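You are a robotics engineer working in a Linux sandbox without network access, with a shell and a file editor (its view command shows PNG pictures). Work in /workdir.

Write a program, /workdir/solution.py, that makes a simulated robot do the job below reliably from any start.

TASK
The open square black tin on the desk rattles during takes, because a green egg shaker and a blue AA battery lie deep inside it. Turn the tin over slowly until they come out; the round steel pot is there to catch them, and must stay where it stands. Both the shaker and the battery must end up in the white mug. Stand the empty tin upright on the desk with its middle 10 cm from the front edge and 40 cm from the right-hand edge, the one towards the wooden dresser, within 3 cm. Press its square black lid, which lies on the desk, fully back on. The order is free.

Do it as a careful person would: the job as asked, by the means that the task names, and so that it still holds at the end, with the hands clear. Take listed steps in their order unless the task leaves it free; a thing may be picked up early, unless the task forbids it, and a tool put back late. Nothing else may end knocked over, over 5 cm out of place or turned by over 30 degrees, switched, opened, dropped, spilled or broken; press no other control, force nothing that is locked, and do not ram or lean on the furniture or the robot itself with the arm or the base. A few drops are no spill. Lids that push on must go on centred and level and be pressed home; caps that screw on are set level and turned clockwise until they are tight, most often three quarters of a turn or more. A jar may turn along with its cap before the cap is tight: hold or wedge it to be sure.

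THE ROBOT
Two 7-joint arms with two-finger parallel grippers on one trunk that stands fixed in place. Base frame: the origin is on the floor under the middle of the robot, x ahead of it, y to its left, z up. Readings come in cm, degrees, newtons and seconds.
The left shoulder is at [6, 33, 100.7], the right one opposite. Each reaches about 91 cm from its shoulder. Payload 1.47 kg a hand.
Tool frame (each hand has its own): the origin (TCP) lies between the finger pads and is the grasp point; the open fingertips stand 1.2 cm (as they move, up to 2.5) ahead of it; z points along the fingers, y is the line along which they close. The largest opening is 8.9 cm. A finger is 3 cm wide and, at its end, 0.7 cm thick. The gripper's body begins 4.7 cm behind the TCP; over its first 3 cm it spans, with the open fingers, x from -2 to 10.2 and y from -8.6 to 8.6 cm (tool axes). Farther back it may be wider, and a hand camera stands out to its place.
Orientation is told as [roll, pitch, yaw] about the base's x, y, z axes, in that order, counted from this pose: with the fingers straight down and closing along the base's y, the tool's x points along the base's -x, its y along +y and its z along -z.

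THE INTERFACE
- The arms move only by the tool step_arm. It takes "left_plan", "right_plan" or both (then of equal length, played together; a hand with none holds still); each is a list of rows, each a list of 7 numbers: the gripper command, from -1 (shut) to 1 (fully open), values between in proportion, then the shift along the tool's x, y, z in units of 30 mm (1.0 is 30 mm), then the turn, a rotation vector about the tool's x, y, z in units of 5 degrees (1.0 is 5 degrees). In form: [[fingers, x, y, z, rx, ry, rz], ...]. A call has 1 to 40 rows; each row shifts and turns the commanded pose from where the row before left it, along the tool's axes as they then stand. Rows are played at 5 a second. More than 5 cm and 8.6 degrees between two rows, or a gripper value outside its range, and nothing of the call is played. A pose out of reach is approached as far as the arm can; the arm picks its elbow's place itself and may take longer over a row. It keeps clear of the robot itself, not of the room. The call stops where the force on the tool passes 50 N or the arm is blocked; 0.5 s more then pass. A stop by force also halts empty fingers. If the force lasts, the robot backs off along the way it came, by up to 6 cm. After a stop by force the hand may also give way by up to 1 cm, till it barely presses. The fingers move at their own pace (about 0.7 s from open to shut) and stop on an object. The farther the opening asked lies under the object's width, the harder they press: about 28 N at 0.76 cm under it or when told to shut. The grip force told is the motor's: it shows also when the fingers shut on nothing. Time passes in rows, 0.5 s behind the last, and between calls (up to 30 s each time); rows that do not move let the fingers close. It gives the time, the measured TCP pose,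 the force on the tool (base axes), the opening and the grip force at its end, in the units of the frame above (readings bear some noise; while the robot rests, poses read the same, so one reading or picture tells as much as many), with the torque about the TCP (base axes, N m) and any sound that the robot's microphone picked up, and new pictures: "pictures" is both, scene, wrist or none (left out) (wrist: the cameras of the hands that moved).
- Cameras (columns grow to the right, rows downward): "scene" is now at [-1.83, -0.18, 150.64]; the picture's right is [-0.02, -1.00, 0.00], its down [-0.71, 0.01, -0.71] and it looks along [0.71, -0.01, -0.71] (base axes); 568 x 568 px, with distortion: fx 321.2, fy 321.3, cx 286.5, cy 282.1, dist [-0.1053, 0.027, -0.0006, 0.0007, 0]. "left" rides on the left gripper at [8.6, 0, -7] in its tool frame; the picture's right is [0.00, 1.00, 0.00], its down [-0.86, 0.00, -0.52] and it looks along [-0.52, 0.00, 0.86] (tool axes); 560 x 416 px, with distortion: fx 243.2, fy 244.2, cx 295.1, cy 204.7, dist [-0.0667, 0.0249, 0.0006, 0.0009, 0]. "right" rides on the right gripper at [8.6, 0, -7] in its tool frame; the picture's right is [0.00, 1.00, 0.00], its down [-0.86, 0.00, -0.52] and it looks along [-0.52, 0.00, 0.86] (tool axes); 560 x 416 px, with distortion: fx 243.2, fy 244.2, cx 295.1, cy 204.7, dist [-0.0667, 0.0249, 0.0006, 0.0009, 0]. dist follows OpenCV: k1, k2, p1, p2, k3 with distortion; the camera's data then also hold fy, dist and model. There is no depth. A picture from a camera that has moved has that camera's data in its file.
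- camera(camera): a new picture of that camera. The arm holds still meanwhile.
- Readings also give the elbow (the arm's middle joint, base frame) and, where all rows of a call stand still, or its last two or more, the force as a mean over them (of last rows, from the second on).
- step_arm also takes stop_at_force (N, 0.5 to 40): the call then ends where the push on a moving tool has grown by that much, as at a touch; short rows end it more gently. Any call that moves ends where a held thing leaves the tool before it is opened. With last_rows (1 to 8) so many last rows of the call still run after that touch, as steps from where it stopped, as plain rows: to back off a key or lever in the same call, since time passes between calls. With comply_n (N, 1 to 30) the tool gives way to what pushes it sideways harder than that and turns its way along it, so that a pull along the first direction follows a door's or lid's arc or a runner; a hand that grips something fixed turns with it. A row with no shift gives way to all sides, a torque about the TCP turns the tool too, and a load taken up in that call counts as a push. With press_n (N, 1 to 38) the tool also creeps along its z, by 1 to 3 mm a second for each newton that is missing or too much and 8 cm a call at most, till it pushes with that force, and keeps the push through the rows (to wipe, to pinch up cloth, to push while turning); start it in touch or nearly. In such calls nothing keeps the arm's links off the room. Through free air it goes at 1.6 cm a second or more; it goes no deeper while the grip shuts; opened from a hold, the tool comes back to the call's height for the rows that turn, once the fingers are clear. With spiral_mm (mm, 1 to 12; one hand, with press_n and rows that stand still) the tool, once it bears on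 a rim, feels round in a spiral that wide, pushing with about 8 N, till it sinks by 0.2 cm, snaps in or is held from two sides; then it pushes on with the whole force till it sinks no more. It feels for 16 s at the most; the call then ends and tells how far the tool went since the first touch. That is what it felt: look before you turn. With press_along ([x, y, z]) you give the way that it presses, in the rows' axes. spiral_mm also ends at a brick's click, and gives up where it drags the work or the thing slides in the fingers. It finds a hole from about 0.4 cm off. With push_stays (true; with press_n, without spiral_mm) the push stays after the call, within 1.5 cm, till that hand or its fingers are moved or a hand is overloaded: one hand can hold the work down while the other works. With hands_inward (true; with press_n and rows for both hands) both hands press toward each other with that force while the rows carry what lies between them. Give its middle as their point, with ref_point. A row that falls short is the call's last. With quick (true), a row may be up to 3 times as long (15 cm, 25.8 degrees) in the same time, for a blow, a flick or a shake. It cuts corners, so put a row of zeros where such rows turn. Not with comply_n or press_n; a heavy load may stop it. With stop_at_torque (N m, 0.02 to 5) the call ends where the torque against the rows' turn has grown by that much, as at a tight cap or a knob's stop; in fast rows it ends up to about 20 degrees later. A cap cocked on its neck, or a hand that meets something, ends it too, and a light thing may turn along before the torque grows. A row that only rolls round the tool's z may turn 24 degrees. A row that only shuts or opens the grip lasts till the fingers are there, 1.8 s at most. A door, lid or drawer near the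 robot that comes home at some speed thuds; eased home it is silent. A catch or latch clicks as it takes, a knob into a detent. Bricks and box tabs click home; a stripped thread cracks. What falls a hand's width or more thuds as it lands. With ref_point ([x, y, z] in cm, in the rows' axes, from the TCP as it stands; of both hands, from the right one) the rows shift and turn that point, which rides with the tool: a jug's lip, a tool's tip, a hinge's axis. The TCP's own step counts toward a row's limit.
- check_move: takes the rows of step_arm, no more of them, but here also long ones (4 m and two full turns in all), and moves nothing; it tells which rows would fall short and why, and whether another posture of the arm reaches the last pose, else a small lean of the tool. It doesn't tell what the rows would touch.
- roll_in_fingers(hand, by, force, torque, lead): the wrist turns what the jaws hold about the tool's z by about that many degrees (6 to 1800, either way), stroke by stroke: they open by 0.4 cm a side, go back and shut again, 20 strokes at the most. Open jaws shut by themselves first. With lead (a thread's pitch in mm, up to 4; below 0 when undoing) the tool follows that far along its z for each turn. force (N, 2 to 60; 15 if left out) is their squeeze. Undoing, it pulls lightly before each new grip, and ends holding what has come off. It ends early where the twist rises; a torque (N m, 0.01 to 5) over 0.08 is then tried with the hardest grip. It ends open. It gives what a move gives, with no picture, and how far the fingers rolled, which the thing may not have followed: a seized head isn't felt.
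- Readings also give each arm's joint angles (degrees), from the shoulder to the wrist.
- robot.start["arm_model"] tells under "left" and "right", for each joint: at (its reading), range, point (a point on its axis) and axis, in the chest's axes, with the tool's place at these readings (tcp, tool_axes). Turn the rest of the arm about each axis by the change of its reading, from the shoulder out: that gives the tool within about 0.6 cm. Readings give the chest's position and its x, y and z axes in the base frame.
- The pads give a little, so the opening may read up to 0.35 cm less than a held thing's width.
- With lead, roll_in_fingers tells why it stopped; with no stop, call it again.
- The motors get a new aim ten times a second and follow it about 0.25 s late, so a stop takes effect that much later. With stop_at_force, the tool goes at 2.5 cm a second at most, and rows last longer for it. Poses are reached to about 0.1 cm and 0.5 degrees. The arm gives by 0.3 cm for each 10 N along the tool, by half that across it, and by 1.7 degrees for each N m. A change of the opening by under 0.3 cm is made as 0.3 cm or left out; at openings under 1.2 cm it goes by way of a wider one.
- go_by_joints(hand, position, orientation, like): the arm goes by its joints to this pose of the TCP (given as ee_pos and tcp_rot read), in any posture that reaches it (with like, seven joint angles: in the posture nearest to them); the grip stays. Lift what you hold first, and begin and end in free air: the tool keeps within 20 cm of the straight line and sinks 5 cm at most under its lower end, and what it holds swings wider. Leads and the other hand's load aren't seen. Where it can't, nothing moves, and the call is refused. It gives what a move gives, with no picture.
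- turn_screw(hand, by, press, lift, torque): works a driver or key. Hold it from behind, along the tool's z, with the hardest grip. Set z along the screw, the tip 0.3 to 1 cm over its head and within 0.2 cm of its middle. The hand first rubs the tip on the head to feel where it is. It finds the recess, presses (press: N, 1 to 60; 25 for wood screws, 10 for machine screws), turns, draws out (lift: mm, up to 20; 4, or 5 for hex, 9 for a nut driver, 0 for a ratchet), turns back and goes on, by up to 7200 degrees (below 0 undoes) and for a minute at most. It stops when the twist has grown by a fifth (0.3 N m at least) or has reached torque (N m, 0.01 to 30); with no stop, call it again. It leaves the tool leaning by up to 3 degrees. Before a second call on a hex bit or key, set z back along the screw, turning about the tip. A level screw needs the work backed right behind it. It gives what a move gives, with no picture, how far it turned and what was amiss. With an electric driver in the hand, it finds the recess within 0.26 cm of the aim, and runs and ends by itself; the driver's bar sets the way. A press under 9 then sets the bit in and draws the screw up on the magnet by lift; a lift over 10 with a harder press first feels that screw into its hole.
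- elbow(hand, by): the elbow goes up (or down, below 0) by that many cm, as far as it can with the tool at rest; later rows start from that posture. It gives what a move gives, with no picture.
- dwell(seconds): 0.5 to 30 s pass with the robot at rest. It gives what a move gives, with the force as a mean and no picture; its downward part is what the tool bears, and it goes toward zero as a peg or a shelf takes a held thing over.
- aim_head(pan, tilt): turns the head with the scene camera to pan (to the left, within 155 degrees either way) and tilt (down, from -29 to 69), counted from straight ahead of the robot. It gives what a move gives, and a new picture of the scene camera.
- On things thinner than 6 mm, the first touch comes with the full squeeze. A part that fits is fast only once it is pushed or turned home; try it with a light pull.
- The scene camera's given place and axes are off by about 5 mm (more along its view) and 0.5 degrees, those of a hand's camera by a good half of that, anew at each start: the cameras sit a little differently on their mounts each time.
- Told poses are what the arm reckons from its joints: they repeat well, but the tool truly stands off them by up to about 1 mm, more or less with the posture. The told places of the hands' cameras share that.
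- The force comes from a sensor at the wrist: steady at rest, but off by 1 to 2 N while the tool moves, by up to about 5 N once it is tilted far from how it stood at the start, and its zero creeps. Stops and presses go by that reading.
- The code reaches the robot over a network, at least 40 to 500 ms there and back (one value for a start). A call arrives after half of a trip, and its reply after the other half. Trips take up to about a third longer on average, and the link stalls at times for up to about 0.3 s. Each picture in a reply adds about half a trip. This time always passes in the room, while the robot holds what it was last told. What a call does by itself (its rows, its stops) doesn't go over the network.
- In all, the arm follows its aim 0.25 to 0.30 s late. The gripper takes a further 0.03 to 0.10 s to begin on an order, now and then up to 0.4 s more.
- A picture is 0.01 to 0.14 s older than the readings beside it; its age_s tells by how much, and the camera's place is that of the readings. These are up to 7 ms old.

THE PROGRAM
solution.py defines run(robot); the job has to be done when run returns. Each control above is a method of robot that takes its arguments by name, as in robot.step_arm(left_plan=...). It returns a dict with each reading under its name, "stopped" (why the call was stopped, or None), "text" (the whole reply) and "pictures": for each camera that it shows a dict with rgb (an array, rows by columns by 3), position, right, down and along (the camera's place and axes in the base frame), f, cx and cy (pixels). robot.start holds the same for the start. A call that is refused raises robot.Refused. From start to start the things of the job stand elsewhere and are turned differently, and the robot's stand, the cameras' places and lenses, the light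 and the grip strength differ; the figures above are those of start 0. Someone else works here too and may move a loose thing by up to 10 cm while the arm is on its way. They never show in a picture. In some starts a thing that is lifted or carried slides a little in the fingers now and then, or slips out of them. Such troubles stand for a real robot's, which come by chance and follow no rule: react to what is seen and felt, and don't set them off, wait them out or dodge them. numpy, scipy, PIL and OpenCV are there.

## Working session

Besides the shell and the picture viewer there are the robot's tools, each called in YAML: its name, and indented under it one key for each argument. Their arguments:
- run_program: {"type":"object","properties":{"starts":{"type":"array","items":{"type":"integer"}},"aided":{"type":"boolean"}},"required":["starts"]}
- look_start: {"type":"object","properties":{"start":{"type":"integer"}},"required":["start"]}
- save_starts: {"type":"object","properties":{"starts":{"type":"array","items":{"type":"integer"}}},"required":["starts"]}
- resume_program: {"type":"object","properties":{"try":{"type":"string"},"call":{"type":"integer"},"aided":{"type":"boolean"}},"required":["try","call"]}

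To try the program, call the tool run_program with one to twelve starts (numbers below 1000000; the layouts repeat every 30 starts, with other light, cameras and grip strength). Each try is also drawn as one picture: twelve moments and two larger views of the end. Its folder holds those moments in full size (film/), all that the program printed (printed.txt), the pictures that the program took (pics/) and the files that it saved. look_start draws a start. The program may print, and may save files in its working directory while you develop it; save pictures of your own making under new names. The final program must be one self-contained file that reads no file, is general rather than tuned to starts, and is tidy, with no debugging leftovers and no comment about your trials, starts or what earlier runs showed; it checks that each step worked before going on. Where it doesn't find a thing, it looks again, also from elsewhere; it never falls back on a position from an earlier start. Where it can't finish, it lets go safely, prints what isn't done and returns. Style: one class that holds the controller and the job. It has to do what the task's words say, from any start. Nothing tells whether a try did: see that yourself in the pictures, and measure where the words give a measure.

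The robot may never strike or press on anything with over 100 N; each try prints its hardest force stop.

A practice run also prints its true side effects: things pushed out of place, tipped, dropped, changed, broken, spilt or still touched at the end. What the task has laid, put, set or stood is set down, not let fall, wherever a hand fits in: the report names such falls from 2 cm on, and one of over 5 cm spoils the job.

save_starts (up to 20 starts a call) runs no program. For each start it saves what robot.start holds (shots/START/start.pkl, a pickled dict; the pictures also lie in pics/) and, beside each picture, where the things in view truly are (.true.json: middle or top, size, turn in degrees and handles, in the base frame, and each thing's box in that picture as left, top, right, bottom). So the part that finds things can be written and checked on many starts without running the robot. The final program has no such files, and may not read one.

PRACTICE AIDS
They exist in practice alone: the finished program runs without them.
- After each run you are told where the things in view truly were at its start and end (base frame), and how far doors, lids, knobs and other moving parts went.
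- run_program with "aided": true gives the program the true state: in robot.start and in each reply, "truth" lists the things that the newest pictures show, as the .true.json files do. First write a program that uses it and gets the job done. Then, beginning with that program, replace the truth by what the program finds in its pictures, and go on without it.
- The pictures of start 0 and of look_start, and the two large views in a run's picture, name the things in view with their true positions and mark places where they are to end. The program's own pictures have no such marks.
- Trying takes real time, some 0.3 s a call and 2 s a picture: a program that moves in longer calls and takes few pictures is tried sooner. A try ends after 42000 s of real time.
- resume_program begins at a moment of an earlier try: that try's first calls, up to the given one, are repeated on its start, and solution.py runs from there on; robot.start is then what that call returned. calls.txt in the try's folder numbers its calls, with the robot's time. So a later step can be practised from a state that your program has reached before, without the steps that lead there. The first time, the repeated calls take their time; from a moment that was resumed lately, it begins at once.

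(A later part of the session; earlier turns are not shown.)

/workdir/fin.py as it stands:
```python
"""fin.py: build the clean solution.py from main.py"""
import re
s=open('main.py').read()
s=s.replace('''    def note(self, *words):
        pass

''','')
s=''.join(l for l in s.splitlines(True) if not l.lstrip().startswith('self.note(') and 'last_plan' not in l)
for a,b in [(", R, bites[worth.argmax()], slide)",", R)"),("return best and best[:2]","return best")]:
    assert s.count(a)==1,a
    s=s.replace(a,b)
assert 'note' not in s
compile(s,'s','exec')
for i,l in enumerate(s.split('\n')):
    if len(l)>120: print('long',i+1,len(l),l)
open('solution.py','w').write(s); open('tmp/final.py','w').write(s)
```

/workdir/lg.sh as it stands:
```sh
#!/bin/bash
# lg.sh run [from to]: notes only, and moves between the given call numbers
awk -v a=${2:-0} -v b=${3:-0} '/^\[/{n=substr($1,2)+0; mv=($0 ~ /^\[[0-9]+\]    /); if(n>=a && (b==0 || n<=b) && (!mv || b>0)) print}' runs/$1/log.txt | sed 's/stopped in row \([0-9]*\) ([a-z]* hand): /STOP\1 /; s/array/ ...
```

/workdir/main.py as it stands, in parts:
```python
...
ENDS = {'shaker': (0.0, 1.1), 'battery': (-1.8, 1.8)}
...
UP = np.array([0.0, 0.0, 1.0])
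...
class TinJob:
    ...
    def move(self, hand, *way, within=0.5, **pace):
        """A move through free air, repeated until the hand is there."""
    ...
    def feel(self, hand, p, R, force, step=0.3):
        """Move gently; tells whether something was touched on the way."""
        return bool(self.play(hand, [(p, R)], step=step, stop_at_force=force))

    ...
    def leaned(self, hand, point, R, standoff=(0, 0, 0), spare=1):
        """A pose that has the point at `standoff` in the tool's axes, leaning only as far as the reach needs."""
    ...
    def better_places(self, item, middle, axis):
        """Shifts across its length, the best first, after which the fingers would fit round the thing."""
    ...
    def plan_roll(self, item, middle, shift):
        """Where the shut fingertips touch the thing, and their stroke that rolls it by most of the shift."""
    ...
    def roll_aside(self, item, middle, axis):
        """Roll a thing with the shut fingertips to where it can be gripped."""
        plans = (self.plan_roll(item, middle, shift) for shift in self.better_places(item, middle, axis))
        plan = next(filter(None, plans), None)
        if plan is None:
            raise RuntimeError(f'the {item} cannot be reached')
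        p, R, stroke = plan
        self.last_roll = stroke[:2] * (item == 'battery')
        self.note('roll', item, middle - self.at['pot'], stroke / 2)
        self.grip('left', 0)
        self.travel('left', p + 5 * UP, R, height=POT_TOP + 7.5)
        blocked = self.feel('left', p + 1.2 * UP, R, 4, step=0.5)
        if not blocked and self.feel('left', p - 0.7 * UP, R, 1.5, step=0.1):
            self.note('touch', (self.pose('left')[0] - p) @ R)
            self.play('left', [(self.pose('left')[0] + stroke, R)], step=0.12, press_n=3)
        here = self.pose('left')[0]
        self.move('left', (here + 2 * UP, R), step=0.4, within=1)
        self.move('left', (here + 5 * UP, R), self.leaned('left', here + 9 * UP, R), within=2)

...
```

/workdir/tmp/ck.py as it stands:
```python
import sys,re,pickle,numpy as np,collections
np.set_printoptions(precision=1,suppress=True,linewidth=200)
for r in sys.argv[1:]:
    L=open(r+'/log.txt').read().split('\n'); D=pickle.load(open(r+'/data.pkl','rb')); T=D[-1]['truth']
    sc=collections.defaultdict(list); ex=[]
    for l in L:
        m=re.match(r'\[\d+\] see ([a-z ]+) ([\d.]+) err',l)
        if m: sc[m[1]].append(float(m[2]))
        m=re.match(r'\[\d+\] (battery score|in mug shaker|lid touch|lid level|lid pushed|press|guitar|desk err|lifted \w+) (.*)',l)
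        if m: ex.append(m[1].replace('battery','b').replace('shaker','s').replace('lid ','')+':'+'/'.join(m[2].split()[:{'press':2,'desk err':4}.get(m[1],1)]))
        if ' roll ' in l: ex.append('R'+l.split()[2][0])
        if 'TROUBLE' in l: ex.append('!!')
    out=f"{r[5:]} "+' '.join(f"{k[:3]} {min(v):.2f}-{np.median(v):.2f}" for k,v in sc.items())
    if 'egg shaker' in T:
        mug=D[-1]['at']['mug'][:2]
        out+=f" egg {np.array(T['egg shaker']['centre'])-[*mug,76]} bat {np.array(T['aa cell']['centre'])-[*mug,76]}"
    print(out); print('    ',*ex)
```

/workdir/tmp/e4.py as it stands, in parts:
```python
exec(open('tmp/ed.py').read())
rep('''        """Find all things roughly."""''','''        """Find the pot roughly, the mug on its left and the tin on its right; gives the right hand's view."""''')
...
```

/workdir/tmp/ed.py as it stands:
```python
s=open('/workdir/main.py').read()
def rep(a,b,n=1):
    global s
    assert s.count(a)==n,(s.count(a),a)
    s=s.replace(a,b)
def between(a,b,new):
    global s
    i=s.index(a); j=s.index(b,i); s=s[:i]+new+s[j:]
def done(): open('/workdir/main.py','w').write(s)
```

run_program:
  starts: [112,117,118,119,120,121,122,123,124,125]
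  aided: true

```text
start 112: the program ran to its end; ended at 325 s after 183 calls; force stops 0; side effects: none; picture: runs/030_start112/film.png
truly, at the start (base frame, cm): tea tin middle [62.0, -12.0, 81.6], turned -90.0 degrees; cleaning tank middle [56.5, 7.8, 79.8], turned 92.0 degrees; desk top top [59.5, 8.5, 76.0], turned -90.0 degrees; mug middle [56.0, 35.7, 80.7], turned -17.0 degrees; acoustic guitar d string tuning peg middle [37.9, -40.3, 112.4], turned to 0.0 degrees (shut -720.0, open 720.0); acoustic guitar a string tuning peg middle [36.9, -39.9, 108.4], turned to 0.0 degrees (shut -720.0, open 720.0); acoustic guitar low e tuning peg middle [36.0, -39.4, 104.5], turned to 0.0 degrees (shut -720.0, open 720.0); acoustic guitar g string tuning peg middle [33.5, -50.8, 112.3], turned to -0.0 degrees (shut -720.0, open 720.0); acoustic guitar b string tuning peg middle [32.5, -50.3, 108.4], turned to -0.0 degrees (shut -720.0, open 720.0); acoustic guitar high e tuning peg middle [31.6, -49.9, 104.4], turned to -0.0 degrees (shut -720.0, open 720.0)
truly, at the end (base frame, cm): tea tin middle [61.4, -8.1, 81.6], turned -89.0 degrees; cleaning tank middle [56.5, 7.9, 79.8], turned 92.0 degrees; desk top top [59.5, 8.5, 76.0], turned -90.0 degrees; egg shaker middle [54.7, 35.9, 78.6], turned -178.0 degrees; mug middle [55.9, 35.8, 80.7], turned -18.0 degrees; aa cell middle [53.3, 37.7, 80.0], turned 33.0 degrees; acoustic guitar low e tuning peg middle [36.0, -39.4, 104.5], turned to 0.0 degrees (shut -720.0, open 720.0); acoustic guitar a string tuning peg middle [36.9, -39.9, 108.4], turned to 0.0 degrees (shut -720.0, open 720.0); acoustic guitar d string tuning peg middle [37.9, -40.3, 112.4], turned to 0.0 degrees (shut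 -720.0, open 720.0); lid middle [61.4, -8.1, 86.7], turned -90.0 degrees; acoustic guitar high e tuning peg middle [31.6, -49.9, 104.4], turned to -0.0 degrees (shut -720.0, open 720.0); acoustic guitar b string tuning peg middle [32.5, -50.3, 108.4], turned to -0.0 degrees (shut -720.0, open 720.0); acoustic guitar g string tuning peg middle [33.5, -50.8, 112.3], turned to -0.0 degrees (shut -720.0, open 720.0); fader controller play button middle [76.1, -8.9, 79.8], slid to -0.0 (shut 0.0, open 0.2); fader controller record button middle [77.2, -12.1, 79.9], slid to -0.0 (shut 0.0, open 0.2); fader controller rewind button middle [76.8, -5.6, 79.9], slid to -0.0 (shut 0.0, open 0.2)
truly, parts that move: acoustic guitar d string tuning peg turns from -720 (shut) to 720 (open) degrees: 0 at the start, 0 to 0 on the way, 0 at the end; acoustic guitar a string tuning peg turns from -720 (shut) to 720 (open) degrees: 0 at the start, 0 to 0 on the way, 0 at the end; acoustic guitar low e tuning peg turns from -720 (shut) to 720 (open) degrees: 0 at the start, 0 to 0 on the way, 0 at the end; acoustic guitar g string tuning peg turns from -720 (shut) to 720 (open) degrees: -0 at the start, -0 to -0 on the way, -0 at the end; acoustic guitar b string tuning peg turns from -720 (shut) to 720 (open) degrees: -0 at the start, -0 to -0 on the way, -0 at the end; acoustic guitar high e tuning peg turns from -720 (shut) to 720 (open) degrees: -0 at the start, -0 to -0 on the way, -0 at the end; fader controller new button slides from 0 (shut) to 2 (open) mm: -0 at the start, -0 to -0 on the way, -0 at the end; fader controller loop button slides from 0 (shut) to 2 (open) mm: -0 at the start, -0 to -0 on the way, -0 at the end
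Done.

start 117: the program ran to its end; ended at 373 s after 199 calls; force stops 0; side effects: none; picture: runs/030_start117/film.png
truly, at the start (base frame, cm): tea tin middle [67.0, -12.0, 81.6], turned -90.0 degrees; cleaning tank middle [62.6, 8.3, 79.8], turned -54.0 degrees; desk top top [64.5, 8.5, 76.0], turned -90.0 degrees; mug middle [60.4, 33.8, 80.7], turned 87.0 degrees; acoustic guitar d string tuning peg middle [42.9, -40.3, 112.4], turned to 0.0 degrees (shut -720.0, open 720.0); acoustic guitar a string tuning peg middle [41.9, -39.9, 108.4], turned to 0.0 degrees (shut -720.0, open 720.0); acoustic guitar low e tuning peg middle [41.0, -39.4, 104.5], turned to 0.0 degrees (shut -720.0, open 720.0); acoustic guitar g string tuning peg middle [38.5, -50.8, 112.3], turned to -0.0 degrees (shut -720.0, open 720.0); acoustic guitar b string tuning peg middle [37.5, -50.3, 108.4], turned to -0.0 degrees (shut -720.0, open 720.0); acoustic guitar high e tuning peg middle [36.6, -49.9, 104.4], turned to -0.0 degrees (shut -720.0, open 720.0)
truly, at the end (base frame, cm): tea tin middle [66.2, -7.9, 81.6], turned -90.0 degrees; cleaning tank middle [62.6, 8.4, 79.8], turned -54.0 degrees; desk top top [64.5, 8.5, 76.0], turned -90.0 degrees; mug middle [60.3, 33.8, 80.7], turned 86.0 degrees; aa cell middle [58.6, 32.3, 79.2], turned 76.0 degrees; acoustic guitar low e tuning peg middle [41.0, -39.4, 104.5], turned to 0.0 degrees (shut -720.0, open 720.0); acoustic guitar a string tuning peg middle [41.9, -39.9, 108.4], turned to 0.0 degrees (shut -720.0, open 720.0); acoustic guitar d string tuning peg middle [42.9, -40.3, 112.4], turned to 0.0 degrees (shut -720.0, open 720.0); lid middle [66.2, -7.9, 86.7], turned -90.0 degrees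; acoustic guitar high e tuning peg middle [36.6, -49.9, 104.4], turned to -0.0 degrees (shut -720.0, open 720.0); acoustic guitar b string tuning peg middle [37.5, -50.3, 108.4], turned to -0.0 degrees (shut -720.0, open 720.0); acoustic guitar g string tuning peg middle [38.5, -50.8, 112.3], turned to -0.0 degrees (shut -720.0, open 720.0)
truly, parts that move: acoustic guitar d string tuning peg turns from -720 (shut) to 720 (open) degrees: 0 at the start, 0 to 0 on the way, 0 at the end; acoustic guitar a string tuning peg turns from -720 (shut) to 720 (open) degrees: 0 at the start, 0 to 0 on the way, 0 at the end; acoustic guitar low e tuning peg turns from -720 (shut) to 720 (open) degrees: 0 at the start, 0 to 0 on the way, 0 at the end; acoustic guitar g string tuning peg turns from -720 (shut) to 720 (open) degrees: -0 at the start, -0 to -0 on the way, -0 at the end; acoustic guitar b string tuning peg turns from -720 (shut) to 720 (open) degrees: -0 at the start, -0 to -0 on the way, -0 at the end; acoustic guitar high e tuning peg turns from -720 (shut) to 720 (open) degrees: -0 at the start, -0 to -0 on the way, -0 at the end; fader controller new button slides from 0 (shut) to 2 (open) mm: -0 at the start, -0 to -0 on the way, -0 at the end; fader controller loop button slides from 0 (shut) to 2 (open) mm: -0 at the start, -0 to -0 on the way, -0 at the end
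Done.

start 118: the program ran to its end; ended at 554 s after 276 calls; force stops 0; side effects: none; picture: runs/030_start118/film.png
truly, at the start (base frame, cm): tea tin middle [67.0, -7.0, 81.6], turned -90.0 degrees; cleaning tank middle [62.1, 12.0, 79.8], turned 114.0 degrees; desk top top [64.5, 13.5, 76.0], turned -90.0 degrees; mug middle [60.9, 33.2, 80.7], turned 7.0 degrees; acoustic guitar d string tuning peg middle [42.9, -35.3, 112.4], turned to 0.0 degrees (shut -720.0, open 720.0); acoustic guitar a string tuning peg middle [41.9, -34.9, 108.4], turned to 0.0 degrees (shut -720.0, open 720.0); acoustic guitar low e tuning peg middle [41.0, -34.4, 104.5], turned to 0.0 degrees (shut -720.0, open 720.0); acoustic guitar g string tuning peg middle [38.5, -45.8, 112.3], turned to -0.0 degrees (shut -720.0, open 720.0); acoustic guitar b string tuning peg middle [37.5, -45.3, 108.4], turned to -0.0 degrees (shut -720.0, open 720.0); acoustic guitar high e tuning peg middle [36.6, -44.9, 104.4], turned to -0.0 degrees (shut -720.0, open 720.0)
truly, at the end (base frame, cm): tea tin middle [66.2, -3.0, 81.6], turned -89.0 degrees; cleaning tank middle [62.1, 12.1, 79.8], turned 113.0 degrees; desk top top [64.5, 13.5, 76.0], turned -90.0 degrees; mug middle [60.9, 33.3, 80.7], turned 7.0 degrees; aa cell middle [59.8, 34.9, 79.2], turned 180.0 degrees; acoustic guitar low e tuning peg middle [41.0, -34.4, 104.5], turned to 0.0 degrees (shut -720.0, open 720.0); acoustic guitar a string tuning peg middle [41.9, -34.9, 108.4], turned to 0.0 degrees (shut -720.0, open 720.0); acoustic guitar d string tuning peg middle [42.9, -35.3, 112.4], turned to 0.0 degrees (shut -720.0, open 720.0); lid middle [66.2, -3.0, 86.7], turned -89.0 degrees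; acoustic guitar high e tuning peg middle [36.6, -44.9, 104.4], turned to -0.0 degrees (shut -720.0, open 720.0); acoustic guitar b string tuning peg middle [37.5, -45.3, 108.4], turned to -0.0 degrees (shut -720.0, open 720.0); acoustic guitar g string tuning peg middle [38.5, -45.8, 112.3], turned to -0.0 degrees (shut -720.0, open 720.0); fader controller play button middle [81.1, -4.0, 79.8], slid to -0.0 (shut 0.0, open 0.2); fader controller record button middle [82.2, -7.1, 79.9], slid to -0.0 (shut 0.0, open 0.2)
truly, parts that move: acoustic guitar d string tuning peg turns from -720 (shut) to 720 (open) degrees: 0 at the start, 0 to 0 on the way, 0 at the end; acoustic guitar a string tuning peg turns from -720 (shut) to 720 (open) degrees: 0 at the start, 0 to 0 on the way, 0 at the end; acoustic guitar low e tuning peg turns from -720 (shut) to 720 (open) degrees: 0 at the start, 0 to 0 on the way, 0 at the end; acoustic guitar g string tuning peg turns from -720 (shut) to 720 (open) degrees: -0 at the start, -0 to -0 on the way, -0 at the end; acoustic guitar b string tuning peg turns from -720 (shut) to 720 (open) degrees: -0 at the start, -0 to -0 on the way, -0 at the end; acoustic guitar high e tuning peg turns from -720 (shut) to 720 (open) degrees: -0 at the start, -0 to -0 on the way, -0 at the end; fader controller new button slides from 0 (shut) to 2 (open) mm: -0 at the start, -0 to -0 on the way, -0 at the end; keys fader slides from 0 (shut) to 100 (open) mm: 50 at the start, 50 to 50 on the way, 50 at the end
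[46] heard: thud
[85] STOP stopped in row 1 (left hand): the held thing left the tool; the commanded pose is now the measured one
Trouble: the left hand was stopped: stopped in row 1 (left hand): the held thing left the tool; the commanded pose is now the measured one.
Done.

start 119: the program ran to its end; ended at 309 s after 171 calls; force stops 0; side effects: none; picture: runs/030_start119/film.png
truly, at the start (base frame, cm): tea tin middle [62.0, -12.0, 81.6], turned -90.0 degrees; cleaning tank middle [57.2, 6.1, 79.8], turned -104.0 degrees; desk top top [59.5, 8.5, 76.0], turned -90.0 degrees; mug middle [56.3, 38.5, 80.7], turned -78.0 degrees; acoustic guitar d string tuning peg middle [37.9, -40.3, 112.4], turned to 0.0 degrees (shut -720.0, open 720.0); acoustic guitar a string tuning peg middle [36.9, -39.9, 108.4], turned to 0.0 degrees (shut -720.0, open 720.0); acoustic guitar low e tuning peg middle [36.0, -39.4, 104.5], turned to 0.0 degrees (shut -720.0, open 720.0); acoustic guitar g string tuning peg middle [33.5, -50.8, 112.3], turned to -0.0 degrees (shut -720.0, open 720.0); acoustic guitar b string tuning peg middle [32.5, -50.3, 108.4], turned to -0.0 degrees (shut -720.0, open 720.0); acoustic guitar high e tuning peg middle [31.6, -49.9, 104.4], turned to -0.0 degrees (shut -720.0, open 720.0)
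truly, at the end (base frame, cm): tea tin middle [61.1, -8.0, 81.6], turned -90.0 degrees; cleaning tank middle [57.2, 6.2, 79.8], turned -104.0 degrees; desk top top [59.5, 8.5, 76.0], turned -90.0 degrees; egg shaker middle [54.7, 40.5, 78.6], turned 159.0 degrees; mug middle [56.2, 38.6, 80.7], turned -78.0 degrees; aa cell middle [58.2, 41.5, 79.2], turned 124.0 degrees; acoustic guitar low e tuning peg middle [36.0, -39.4, 104.5], turned to 0.0 degrees (shut -720.0, open 720.0); acoustic guitar a string tuning peg middle [36.9, -39.9, 108.4], turned to 0.0 degrees (shut -720.0, open 720.0); acoustic guitar d string tuning peg middle [37.9, -40.3, 112.4], turned to 0.0 degrees (shut -720.0, open 720.0); lid middle [61.1, -8.0, 86.7], turned -90.0 degrees; acoustic guitar high e tuning peg middle [31.6, -49.9, 104.4], turned to -0.0 degrees (shut -720.0, open 720.0); acoustic guitar b string tuning peg middle [32.5, -50.3, 108.4], turned to -0.0 degrees (shut -720.0, open 720.0); acoustic guitar g string tuning peg middle [33.5, -50.8, 112.3], turned to -0.0 degrees (shut -720.0, open 720.0); fader controller record button middle [77.2, -12.1, 79.9], slid to -0.0 (shut 0.0, open 0.2); computer mouse middle [79.5, -33.2, 77.7], turned -82.0 degrees
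truly, parts that move: acoustic guitar d string tuning peg turns from -720 (shut) to 720 (open) degrees: 0 at the start, 0 to 0 on the way, 0 at the end; acoustic guitar a string tuning peg turns from -720 (shut) to 720 (open) degrees: 0 at the start, 0 to 0 on the way, 0 at the end; acoustic guitar low e tuning peg turns from -720 (shut) to 720 (open) degrees: 0 at the start, 0 to 0 on the way, 0 at the end; acoustic guitar g string tuning peg turns from -720 (shut) to 720 (open) degrees: -0 at the start, -0 to -0 on the way, -0 at the end; acoustic guitar b string tuning peg turns from -720 (shut) to 720 (open) degrees: -0 at the start, -0 to -0 on the way, -0 at the end; acoustic guitar high e tuning peg turns from -720 (shut) to 720 (open) degrees: -0 at the start, -0 to -0 on the way, -0 at the end; fader controller new button slides from 0 (shut) to 2 (open) mm: -0 at the start, -0 to -0 on the way, -0 at the end; fader controller loop button slides from 0 (shut) to 2 (open) mm: -0 at the start, -0 to -0 on the way, -0 at the end
[46] heard: thud
Done.

start 120: the program ran to its end; ended at 396 s after 199 calls; force stops 0; side effects: none; picture: runs/030_start120/film.png
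truly, at the start (base frame, cm): tea tin middle [67.0, -12.0, 81.6], turned -90.0 degrees; cleaning tank middle [64.5, 6.4, 79.8], turned -73.0 degrees; mug middle [61.2, 34.9, 80.7], turned 92.0 degrees; acoustic guitar d string tuning peg middle [42.9, -40.3, 112.4], turned to 0.0 degrees (shut -720.0, open 720.0); acoustic guitar a string tuning peg middle [41.9, -39.9, 108.4], turned to 0.0 degrees (shut -720.0, open 720.0); acoustic guitar low e tuning peg middle [41.0, -39.4, 104.5], turned to 0.0 degrees (shut -720.0, open 720.0); acoustic guitar g string tuning peg middle [38.5, -50.8, 112.3], turned to -0.0 degrees (shut -720.0, open 720.0); acoustic guitar b string tuning peg middle [37.5, -50.3, 108.4], turned to -0.0 degrees (shut -720.0, open 720.0); acoustic guitar high e tuning peg middle [36.6, -49.9, 104.4], turned to -0.0 degrees (shut -720.0, open 720.0)
truly, at the end (base frame, cm): tea tin middle [66.0, -8.0, 81.6], turned -90.0 degrees; cleaning tank middle [64.5, 6.4, 79.8], turned -73.0 degrees; mug middle [61.3, 34.9, 80.7], turned 91.0 degrees; aa cell middle [59.9, 32.7, 77.4], turned 105.0 degrees; acoustic guitar low e tuning peg middle [41.0, -39.4, 104.5], turned to 0.0 degrees (shut -720.0, open 720.0); acoustic guitar a string tuning peg middle [41.9, -39.9, 108.4], turned to 0.0 degrees (shut -720.0, open 720.0); acoustic guitar d string tuning peg middle [42.9, -40.3, 112.4], turned to 0.0 degrees (shut -720.0, open 720.0); lid middle [66.0, -8.0, 86.7], turned -90.0 degrees; acoustic guitar high e tuning peg middle [36.6, -49.9, 104.4], turned to -0.0 degrees (shut -720.0, open 720.0); acoustic guitar b string tuning peg middle [37.5, -50.3, 108.4], turned to -0.0 degrees (shut -720.0, open 720.0); acoustic guitar g string tuning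 peg middle [38.5, -50.8, 112.3], turned to -0.0 degrees (shut -720.0, open 720.0); fader controller play button middle [81.1, -9.0, 79.8], slid to -0.0 (shut 0.0, open 0.2); fader controller record button middle [82.2, -12.1, 79.9], slid to -0.0 (shut 0.0, open 0.2)
truly, parts that move: acoustic guitar d string tuning peg turns from -720 (shut) to 720 (open) degrees: 0 at the start, 0 to 0 on the way, 0 at the end; acoustic guitar a string tuning peg turns from -720 (shut) to 720 (open) degrees: 0 at the start, 0 to 0 on the way, 0 at the end; acoustic guitar low e tuning peg turns from -720 (shut) to 720 (open) degrees: 0 at the start, 0 to 0 on the way, 0 at the end; acoustic guitar g string tuning peg turns from -720 (shut) to 720 (open) degrees: -0 at the start, -0 to -0 on the way, -0 at the end; acoustic guitar b string tuning peg turns from -720 (shut) to 720 (open) degrees: -0 at the start, -0 to -0 on the way, -0 at the end; acoustic guitar high e tuning peg turns from -720 (shut) to 720 (open) degrees: -0 at the start, -0 to -0 on the way, -0 at the end; fader controller new button slides from 0 (shut) to 2 (open) mm: -0 at the start, -0 to -0 on the way, -0 at the end; fader controller loop button slides from 0 (shut) to 2 (open) mm: -0 at the start, -0 to -0 on the way, -0 at the end
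[46] heard: thud
Done.

start 121: the program ran to its end; ended at 372 s after 200 calls; force stops 0; side effects: none; picture: runs/030_start121/film.png
truly, at the start (base frame, cm): tea tin middle [72.0, -12.0, 81.6], turned -90.0 degrees; cleaning tank middle [72.1, 10.7, 79.8], turned 95.0 degrees; desk top top [69.5, 8.5, 76.0], turned -90.0 degrees; mug middle [67.3, 27.8, 80.7], turned 85.0 degrees; acoustic guitar a string tuning peg middle [46.9, -39.9, 108.4], turned to 0.0 degrees (shut -720.0, open 720.0); acoustic guitar d string tuning peg middle [47.9, -40.3, 112.4], turned to 0.0 degrees (shut -720.0, open 720.0); acoustic guitar low e tuning peg middle [46.0, -39.4, 104.5], turned to 0.0 degrees (shut -720.0, open 720.0); acoustic guitar b string tuning peg middle [42.5, -50.4, 108.4], turned to -0.0 degrees (shut -720.0, open 720.0); acoustic guitar g string tuning peg middle [43.5, -50.8, 112.3], turned to -0.0 degrees (shut -720.0, open 720.0); acoustic guitar high e tuning peg middle [41.6, -49.9, 104.4], turned to -0.0 degrees (shut -720.0, open 720.0)
truly, at the end (base frame, cm): tea tin middle [71.3, -8.1, 81.6], turned -91.0 degrees; cleaning tank middle [72.1, 10.8, 79.8], turned 95.0 degrees; desk top top [69.5, 8.5, 76.0], turned -90.0 degrees; mug middle [67.4, 27.8, 80.7], turned 85.0 degrees; aa cell middle [67.3, 27.4, 80.4], turned 84.0 degrees; acoustic guitar low e tuning peg middle [46.0, -39.4, 104.5], turned to 0.0 degrees (shut -720.0, open 720.0); acoustic guitar a string tuning peg middle [46.9, -39.9, 108.4], turned to 0.0 degrees (shut -720.0, open 720.0); acoustic guitar d string tuning peg middle [47.9, -40.3, 112.4], turned to 0.0 degrees (shut -720.0, open 720.0); acoustic guitar high e tuning peg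 middle [41.6, -49.9, 104.4], turned to -0.0 degrees (shut -720.0, open 720.0); acoustic guitar b string tuning peg middle [42.5, -50.4, 108.4], turned to -0.0 degrees (shut -720.0, open 720.0); acoustic guitar g string tuning peg middle [43.5, -50.8, 112.3], turned to -0.0 degrees (shut -720.0, open 720.0); lid middle [71.3, -8.1, 86.7], turned -90.0 degrees
truly, parts that move: acoustic guitar a string tuning peg turns from -720 (shut) to 720 (open) degrees: 0 at the start, 0 to 0 on the way, 0 at the end; acoustic guitar d string tuning peg turns from -720 (shut) to 720 (open) degrees: 0 at the start, 0 to 0 on the way, 0 at the end; acoustic guitar low e tuning peg turns from -720 (shut) to 720 (open) degrees: 0 at the start, 0 to 0 on the way, 0 at the end; acoustic guitar b string tuning peg turns from -720 (shut) to 720 (open) degrees: -0 at the start, -0 to -0 on the way, -0 at the end; acoustic guitar g string tuning peg turns from -720 (shut) to 720 (open) degrees: -0 at the start, -0 to -0 on the way, -0 at the end; acoustic guitar high e tuning peg turns from -720 (shut) to 720 (open) degrees: -0 at the start, -0 to -0 on the way, -0 at the end; fader controller play button slides from 0 (shut) to 2 (open) mm: -0 at the start, -0 to -0 on the way, -0 at the end; fader controller record button slides from 0 (shut) to 2 (open) mm: -0 at the start, -0 to -0 on the way, -0 at the end
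[46] heard: thud
Done.

start 122: the program ran to its end; ended at 305 s after 173 calls; force stops 0; side effects: none; picture: runs/030_start122/film.png
truly, at the start (base frame, cm): tea tin middle [67.0, -17.0, 81.6], turned -90.0 degrees; cleaning tank middle [64.1, 4.2, 79.8], turned 92.0 degrees; desk top top [64.5, 3.5, 76.0], turned -90.0 degrees; mug middle [60.8, 23.2, 80.7], turned -121.0 degrees; acoustic guitar d string tuning peg middle [42.9, -45.3, 112.4], turned to 0.0 degrees (shut -720.0, open 720.0); acoustic guitar a string tuning peg middle [41.9, -44.9, 108.4], turned to 0.0 degrees (shut -720.0, open 720.0); acoustic guitar low e tuning peg middle [41.0, -44.4, 104.5], turned to 0.0 degrees (shut -720.0, open 720.0); acoustic guitar high e tuning peg middle [36.6, -54.9, 104.4], turned to -0.0 degrees (shut -720.0, open 720.0)
truly, at the end (base frame, cm): tea tin middle [66.2, -12.8, 81.6], turned -91.0 degrees; cleaning tank middle [64.1, 4.2, 79.8], turned 92.0 degrees; mug middle [60.8, 23.2, 80.7], turned -122.0 degrees; aa cell middle [61.4, 25.5, 81.5], turned 95.0 degrees; acoustic guitar low e tuning peg middle [41.0, -44.4, 104.5], turned to 0.0 degrees (shut -720.0, open 720.0); acoustic guitar a string tuning peg middle [41.9, -44.9, 108.4], turned to 0.0 degrees (shut -720.0, open 720.0); acoustic guitar d string tuning peg middle [42.9, -45.3, 112.4], turned to 0.0 degrees (shut -720.0, open 720.0); lid middle [66.2, -12.8, 86.7], turned -91.0 degrees; acoustic guitar high e tuning peg middle [36.6, -54.9, 104.4], turned to -0.0 degrees (shut -720.0, open 720.0); fader controller play button middle [81.1, -14.0, 79.8], slid to -0.0 (shut 0.0, open 0.2); fader controller record button middle [82.2, -17.1, 79.9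], slid to -0.0 (shut 0.0, open 0.2)
truly, parts that move: acoustic guitar d string tuning peg turns from -720 (shut) to 720 (open) degrees: 0 at the start, 0 to 0 on the way, 0 at the end; acoustic guitar a string tuning peg turns from -720 (shut) to 720 (open) degrees: 0 at the start, 0 to 0 on the way, 0 at the end; acoustic guitar low e tuning peg turns from -720 (shut) to 720 (open) degrees: 0 at the start, 0 to 0 on the way, 0 at the end; acoustic guitar high e tuning peg turns from -720 (shut) to 720 (open) degrees: -0 at the start, -0 to -0 on the way, -0 at the end; fader controller new button slides from 0 (shut) to 2 (open) mm: -0 at the start, -0 to -0 on the way, -0 at the end; fader controller loop button slides from 0 (shut) to 2 (open) mm: -0 at the start, -0 to -0 on the way, -0 at the end; vocal fader slides from 0 (shut) to 100 (open) mm: 70 at the start, 70 to 70 on the way, 70 at the end; fader controller play button slides from 0 (shut) to 2 (open) mm: -0 at the start, -0 to -0 on the way, -0 at the end
Done.

start 123: the program ran to its end; ended at 343 s after 174 calls; force stops 0; side effects: none; picture: runs/030_start123/film.png
truly, at the start (base frame, cm): tea tin middle [72.0, -12.0, 81.6], turned -90.0 degrees; cleaning tank middle [66.8, 8.7, 79.8], turned 111.0 degrees; desk top top [69.5, 8.5, 76.0], turned -90.0 degrees; mug middle [66.7, 25.6, 80.7], turned -91.0 degrees; acoustic guitar d string tuning peg middle [47.9, -40.3, 112.4], turned to 0.0 degrees (shut -720.0, open 720.0); acoustic guitar a string tuning peg middle [46.9, -39.9, 108.4], turned to 0.0 degrees (shut -720.0, open 720.0); acoustic guitar low e tuning peg middle [46.0, -39.4, 104.5], turned to 0.0 degrees (shut -720.0, open 720.0); acoustic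 guitar g string tuning peg middle [43.5, -50.8, 112.3], turned to -0.0 degrees (shut -720.0, open 720.0); acoustic guitar b string tuning peg middle [42.5, -50.4, 108.4], turned to -0.0 degrees (shut -720.0, open 720.0); acoustic guitar high e tuning peg middle [41.6, -49.9, 104.4], turned to -0.0 degrees (shut -720.0, open 720.0)
truly, at the end (base frame, cm): tea tin middle [71.2, -7.9, 81.6], turned -91.0 degrees; cleaning tank middle [66.8, 8.7, 79.8], turned 111.0 degrees; desk top top [69.5, 8.5, 76.0], turned -90.0 degrees; mug middle [66.7, 25.7, 80.7], turned -89.0 degrees; aa cell middle [65.8, 27.7, 81.0], turned 141.0 degrees; acoustic guitar low e tuning peg middle [46.0, -39.4, 104.5], turned to 0.0 degrees (shut -720.0, open 720.0); acoustic guitar a string tuning peg middle [46.9, -39.9, 108.4], turned to 0.0 degrees (shut -720.0, open 720.0); acoustic guitar d string tuning peg middle [47.9, -40.3, 112.4], turned to 0.0 degrees (shut -720.0, open 720.0); acoustic guitar high e tuning peg middle [41.6, -49.9, 104.4], turned to -0.0 degrees (shut -720.0, open 720.0); acoustic guitar b string tuning peg middle [42.5, -50.4, 108.4], turned to -0.0 degrees (shut -720.0, open 720.0); acoustic guitar g string tuning peg middle [43.5, -50.8, 112.3], turned to -0.0 degrees (shut -720.0, open 720.0); lid middle [71.2, -7.9, 86.7], turned -90.0 degrees
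truly, parts that move: acoustic guitar d string tuning peg turns from -720 (shut) to 720 (open) degrees: 0 at the start, 0 to 0 on the way, 0 at the end; acoustic guitar a string tuning peg turns from -720 (shut) to 720 (open) degrees: 0 at the start, 0 to 0 on the way, 0 at the end; acoustic guitar low e tuning peg turns from -720 (shut) to 720 (open) degrees: 0 at the start, 0 to 0 on the way, 0 at the end; acoustic guitar g string tuning peg turns from -720 (shut) to 720 (open) degrees: -0 at the start, -0 to -0 on the way, -0 at the end; acoustic guitar b string tuning peg turns from -720 (shut) to 720 (open) degrees: -0 at the start, -0 to -0 on the way, -0 at the end; acoustic guitar high e tuning peg turns from -720 (shut) to 720 (open) degrees: -0 at the start, -0 to -0 on the way, -0 at the end; fader controller new button slides from 0 (shut) to 2 (open) mm: -0 at the start, -0 to -0 on the way, -0 at the end; fader controller play button slides from 0 (shut) to 2 (open) mm: -0 at the start, -0 to -0 on the way, -0 at the end
Done.

start 124: the program ran to its end; ended at 436 s after 186 calls; force stops 0; side effects: none; picture: runs/030_start124/film.png
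truly, at the start (base frame, cm): tea tin middle [67.0, -7.0, 81.6], turned -90.0 degrees; cleaning tank middle [63.7, 12.2, 79.8], turned -106.0 degrees; desk top top [64.5, 13.5, 76.0], turned -90.0 degrees; mug middle [61.2, 40.7, 80.7], turned -69.0 degrees; acoustic guitar a string tuning peg middle [41.9, -34.9, 108.4], turned to 0.0 degrees (shut -720.0, open 720.0); acoustic guitar d string tuning peg middle [42.9, -35.3, 112.4], turned to 0.0 degrees (shut -720.0, open 720.0); acoustic guitar low e tuning peg middle [41.0, -34.4, 104.5], turned to 0.0 degrees (shut -720.0, open 720.0); acoustic guitar b string tuning peg middle [37.5, -45.3, 108.4], turned to -0.0 degrees (shut -720.0, open 720.0); acoustic guitar g string tuning peg middle [38.5, -45.8, 112.3], turned to -0.0 degrees (shut -720.0, open 720.0); acoustic guitar high e tuning peg middle [36.6, -44.9, 104.4], turned to -0.0 degrees (shut -720.0, open 720.0)
truly, at the end (base frame, cm): tea tin middle [66.3, -3.1, 81.6], turned -89.0 degrees; cleaning tank middle [63.7, 12.2, 79.8], turned -106.0 degrees; desk top top [64.5, 13.5, 76.0], turned -90.0 degrees; mug middle [61.2, 40.7, 80.7], turned -69.0 degrees; aa cell middle [61.0, 43.1, 81.4], turned 68.0 degrees; acoustic guitar low e tuning peg middle [41.0, -34.4, 104.5], turned to 0.0 degrees (shut -720.0, open 720.0); acoustic guitar a string tuning peg middle [41.9, -34.9, 108.4], turned to 0.0 degrees (shut -720.0, open 720.0); acoustic guitar d string tuning peg middle [42.9, -35.3, 112.4], turned to 0.0 degrees (shut -720.0, open 720.0); lid middle [66.3, -3.1, 86.7], turned -89.0 degrees; acoustic guitar high e tuning peg middle [36.6, -44.9, 104.4], turned to -0.0 degrees (shut -720.0, open 720.0); acoustic guitar b string tuning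 peg middle [37.5, -45.3, 108.4], turned to -0.0 degrees (shut -720.0, open 720.0); acoustic guitar g string tuning peg middle [38.5, -45.8, 112.3], turned to -0.0 degrees (shut -720.0, open 720.0); fader controller play button middle [81.1, -4.0, 79.8], slid to -0.0 (shut 0.0, open 0.2); fader controller record button middle [82.2, -7.1, 79.9], slid to -0.0 (shut 0.0, open 0.2)
truly, parts that move: acoustic guitar a string tuning peg turns from -720 (shut) to 720 (open) degrees: 0 at the start, 0 to 0 on the way, 0 at the end; acoustic guitar d string tuning peg turns from -720 (shut) to 720 (open) degrees: 0 at the start, 0 to 0 on the way, 0 at the end; acoustic guitar low e tuning peg turns from -720 (shut) to 720 (open) degrees: 0 at the start, 0 to 0 on the way, 0 at the end; acoustic guitar b string tuning peg turns from -720 (shut) to 720 (open) degrees: -0 at the start, -0 to -0 on the way, -0 at the end; acoustic guitar g string tuning peg turns from -720 (shut) to 720 (open) degrees: -0 at the start, -0 to -0 on the way, -0 at the end; acoustic guitar high e tuning peg turns from -720 (shut) to 720 (open) degrees: -0 at the start, -0 to -0 on the way, -0 at the end; fader controller new button slides from 0 (shut) to 2 (open) mm: -0 at the start, -0 to -0 on the way, -0 at the end; keys fader slides from 0 (shut) to 100 (open) mm: 50 at the start, 50 to 50 on the way, 50 at the end
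Done.

start 125: the program ran to its end; ended at 398 s after 189 calls; force stops 0; side effects: none; picture: runs/030_start125/film.png
truly, at the start (base frame, cm): tea tin middle [67.0, -7.0, 81.6], turned -90.0 degrees; cleaning tank middle [64.0, 11.2, 79.8], turned -25.0 degrees; desk top top [64.5, 13.5, 76.0], turned -90.0 degrees; mug middle [61.7, 34.2, 80.7], turned -100.0 degrees; acoustic guitar d string tuning peg middle [42.9, -35.3, 112.4], turned to 0.0 degrees (shut -720.0, open 720.0); acoustic guitar a string tuning peg middle [41.9, -34.9, 108.4], turned to 0.0 degrees (shut -720.0, open 720.0); acoustic guitar low e tuning peg middle [41.0, -34.4, 104.5], turned to 0.0 degrees (shut -720.0, open 720.0); acoustic guitar g string tuning peg middle [38.5, -45.8, 112.3], turned to -0.0 degrees (shut -720.0, open 720.0); acoustic guitar b string tuning peg middle [37.5, -45.3, 108.4], turned to -0.0 degrees (shut -720.0, open 720.0); acoustic guitar high e tuning peg middle [36.6, -44.9, 104.4], turned to -0.0 degrees (shut -720.0, open 720.0)
truly, at the end (base frame, cm): tea tin middle [66.3, -3.0, 81.6], turned -90.0 degrees; cleaning tank middle [64.0, 11.3, 79.8], turned -25.0 degrees; desk top top [64.5, 13.5, 76.0], turned -90.0 degrees; mug middle [61.6, 34.3, 80.7], turned -101.0 degrees; aa cell middle [59.3, 35.9, 79.2], turned -92.0 degrees; acoustic guitar low e tuning peg middle [41.0, -34.4, 104.5], turned to 0.0 degrees (shut -720.0, open 720.0); acoustic guitar a string tuning peg middle [41.9, -34.9, 108.4], turned to 0.0 degrees (shut -720.0, open 720.0); acoustic guitar d string tuning peg middle [42.9, -35.3, 112.4], turned to 0.0 degrees (shut -720.0, open 720.0); lid middle [66.3, -3.0, 86.7], turned -90.0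 degrees; acoustic guitar high e tuning peg middle [36.6, -44.9, 104.4], turned to -0.0 degrees (shut -720.0, open 720.0); acoustic guitar b string tuning peg middle [37.5, -45.3, 108.4], turned to -0.0 degrees (shut -720.0, open 720.0); acoustic guitar g string tuning peg middle [38.5, -45.8, 112.3], turned to -0.0 degrees (shut -720.0, open 720.0); fader controller play button middle [81.1, -4.0, 79.8], slid to -0.0 (shut 0.0, open 0.2); fader controller record button middle [82.2, -7.1, 79.9], slid to -0.0 (shut 0.0, open 0.2)
truly, parts that move: acoustic guitar d string tuning peg turns from -720 (shut) to 720 (open) degrees: 0 at the start, 0 to 0 on the way, 0 at the end; acoustic guitar a string tuning peg turns from -720 (shut) to 720 (open) degrees: 0 at the start, 0 to 0 on the way, 0 at the end; acoustic guitar low e tuning peg turns from -720 (shut) to 720 (open) degrees: 0 at the start, 0 to 0 on the way, 0 at the end; acoustic guitar g string tuning peg turns from -720 (shut) to 720 (open) degrees: -0 at the start, -0 to -0 on the way, -0 at the end; acoustic guitar b string tuning peg turns from -720 (shut) to 720 (open) degrees: -0 at the start, -0 to -0 on the way, -0 at the end; acoustic guitar high e tuning peg turns from -720 (shut) to 720 (open) degrees: -0 at the start, -0 to -0 on the way, -0 at the end; fader controller new button slides from 0 (shut) to 2 (open) mm: -0 at the start, -0 to -0 on the way, -0 at the end; keys fader slides from 0 (shut) to 100 (open) mm: 50 at the start, 50 to 50 on the way, 50 at the end
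[46] heard: thud
Done.
```

```bash
cd /workdir; python tmp/ck.py runs/030* | grep start; W=130 ./lg.sh 030_start118 | grep -E "battery|shaker|touch|TROUBLE" | grep -v score
```

```text
030_start112 pot 0.74-0.86 mug 0.49-0.85 tin 0.67-0.71 lid 0.47-0.54 clo 0.39-0.49 egg [ 0.3 -0.7  2.6] bat [-1.1  1.1  4. ]
030_start117 pot 0.69-0.85 mug 0.41-0.85 tin 0.67-0.73 lid 0.51-0.53 clo 0.41-0.42 egg [0.8 0.1 2.6] bat [-1.6  0.2  3.2]
030_start118 pot 0.75-0.87 mug 0.48-0.89 tin 0.71-0.77 lid 0.63-0.66 clo 0.45-0.52 egg [-1.  -0.4  2.6] bat [0.6 1.7 3.2]
030_start119 pot 0.76-0.85 mug 0.40-0.89 tin 0.73-0.77 lid 0.58-0.67 clo 0.44-0.61 egg [-1.1 -0.1  2.6] bat [2.4 0.9 3.2]
030_start120 pot 0.70-0.83 mug 0.46-0.89 tin 0.69-0.76 lid 0.56-0.56 clo 0.40-0.49 egg [1.  0.3 2.6] bat [-1.4 -0.5  1.4]
030_start121 pot 0.70-0.85 mug 0.50-0.86 tin 0.57-0.77 lid 0.61-0.64 clo 0.46-0.55 egg [-0.1 -0.7  2.6] bat [0.1 1.3 4.4]
030_start122 pot 0.70-0.85 mug 0.41-0.85 tin 0.71-0.74 lid 0.60-0.62 clo 0.41-0.49 egg [-0.4 -0.   2.6] bat [-0.3  0.5  5.5]
030_start123 pot 0.74-0.88 mug 0.45-0.86 tin 0.75-0.77 lid 0.62-0.62 clo 0.47-0.53 egg [0.6 0.5 2.6] bat [-0.9 -0.   5. ]
030_start124 pot 0.75-0.86 mug 0.39-0.88 tin 0.73-0.76 lid 0.60-0.63 clo 0.47-0.53 egg [-0.3  0.4  2.6] bat [0.5 0.4 5.4]
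030_start125 pot 0.70-0.84 mug 0.49-0.88 tin 0.71-0.76 lid 0.60-0.68 clo 0.44-0.54 egg [ 1.1 -0.3  2.6] bat [-2.4 -0.3  3.2]
[63] item shaker (([ 0.24, -0.53, 0.2 ]), 99) true [ -3. -1.4 -157. ] 78.3 115 pot err [0.06 0.17]
[63] plan shaker [-2.81 -2.11 78.5 ] None
[63] roll shaker [-2.81 -2.11 78.5 ] [ 2.2 0.73 -0.24]
[67] touch [-0. 0.08 -0.07]
[77] item shaker (([-0. , -0.19, 0. ]), 133) true [ -0.6 -1.1 -117. ] 78.5 83 pot err [0.05 0.16]
[77] plan shaker [-0.65 -1.45 78.5 ] (([ 6., 0., 115.]), 0.3, 0.5)
[81] short shaker [-0.03 -0.01 -0. ]
[83] lifted shaker 4.35
[85] TROUBLE the left hand was stopped: STOP1 the held thing left the tool; the commanded pose is now the measured one
[97] item shaker (([-0.17, -0.09, -0.6 ]), -108) true [ -3.5 0.5 164. ] 79.1 179 pot err [0.05 0.15]
[97] plan shaker [-3.72 0.27 78.5 ] None
[97] roll shaker [-3.72 0.27 78.5 ] [ 2.23 -0.5 -0.36]
[109] item shaker (([-0.25, -0.09, -0.6 ]), 74) true [ -3.4 0.5 164. ] 79.1 180 pot err [0.03 0.14]
[109] plan shaker [-3.68 0.27 78.5 ] None
[109] roll shaker [-3.68 0.27 78.5 ] [ 2.24 -0.46 -0.36]
[113] touch [-0.34 -0.06 -1.24]
[123] item shaker (([ 0.36, -0.44, 0.2 ]), -79) true [ -3.2 -1.2 158. ] 78.3 114 pot err [0.03 0.07]
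[123] plan shaker [-2.88 -1.7 78.5 ] None
[123] roll shaker [-2.88 -1.7 78.5 ] [ 2.24 0.66 -0.12]
[127] touch [ 0.02 -0.01 -0.02]
[137] item shaker (([ 0.23, -0.22, 0. ]), 148) true [ -2.5 -2.7 -105. ] 78.5 83 pot err [0.04 0.16]
[137] plan shaker [-2.31 -3.08 78.5 ] None
[137] roll shaker [-2.31 -3.08 78.5 ] [ 1.45 1.77 -0.36]
[141] touch [-0.14 -0.06 0.02]
[151] item shaker (([ 0.19, -0.24, 0. ]), 130) true [-1.5 -1.3 20. ] 78.5 83 pot err [0.03 0.17]
[151] plan shaker [-1.34 -1.72 78.5 ] None
[151] roll shaker [-1.34 -1.72 78.5 ] [1.85 1.43 0. ]
[155] touch [-0.08 -0.02 0.11]
[165] item shaker (([-0.02, -0.18, 0. ]), 129) true [-0.1 -0.2 40. ] 78.5 83 pot err [0.05 0.16]
[165] plan shaker [-0.17 -0.54 78.5 ] (([ 2., 0., 129.]), 0.45, 0)
[169] short shaker [-0.01 0.02 0.01]
[171] lifted shaker 4.22
[176] carry shaker (([-0.16, -0.05, 1.97]), 83, 0)
[177] release shaker 87.09 [-0.02 0. 1.87 -1.12 0. 1.87] 0.7
[192] in mug shaker 11.8 0.0
[198] item battery (([ 0.1 , -0.13, -0.04]), 55) true [-0.7 3.5 52. ] 77.1 120 pot err [0.04 0.15]
[198] plan battery [-0.65 3.22 77.06] (([16., 0., 55.]), 0.25, -1)
[204] short battery [ 0.01 -0.03 0.02]
[206] lifted battery 1.39
[211] carry battery (([-1. , 0.07, 2.09]), 136, 0)
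[212] release battery 84.19 [ 0.83 -0. 2.26 -2.77 -0. 2.25] 3.8
[251] lid touch -0.05
```

```bash
cd /workdir; cat > tmp/e5.py <<'EOF'
exec(open('tmp/ed.py').read())
rep('''        plans = (self.plan_roll(item, middle, shift) for shift in self.better_places(item, middle, axis))
''','''        upper_part = middle + ENDS[item][1] * axis[2] * axis
        plans = (self.plan_roll(item, upper_part, shift) for shift in self.better_places(item, middle, axis))
''')
rep("blocked = self.feel('left', p + 1.2 * UP, R, 4, step=0.5)","blocked = self.feel('left', p + 1.8 * UP, R, 4, step=0.5)")
rep('''        self.move('left', (here + 5 * UP, R), self.leaned('left', here + 9 * UP, R), within=2)''','''        self.move('left', (here + 5 * UP, R), self.leaned('left', here + 9 * UP, R), within=2)''')
done()
EOF
python tmp/e5.py; cp main.py tmp/main_v7.py; python fin.py; md5sum solution.py
```

```text
af5b340bc8846aad0ad02004bd2bfdaf  solution.py
```

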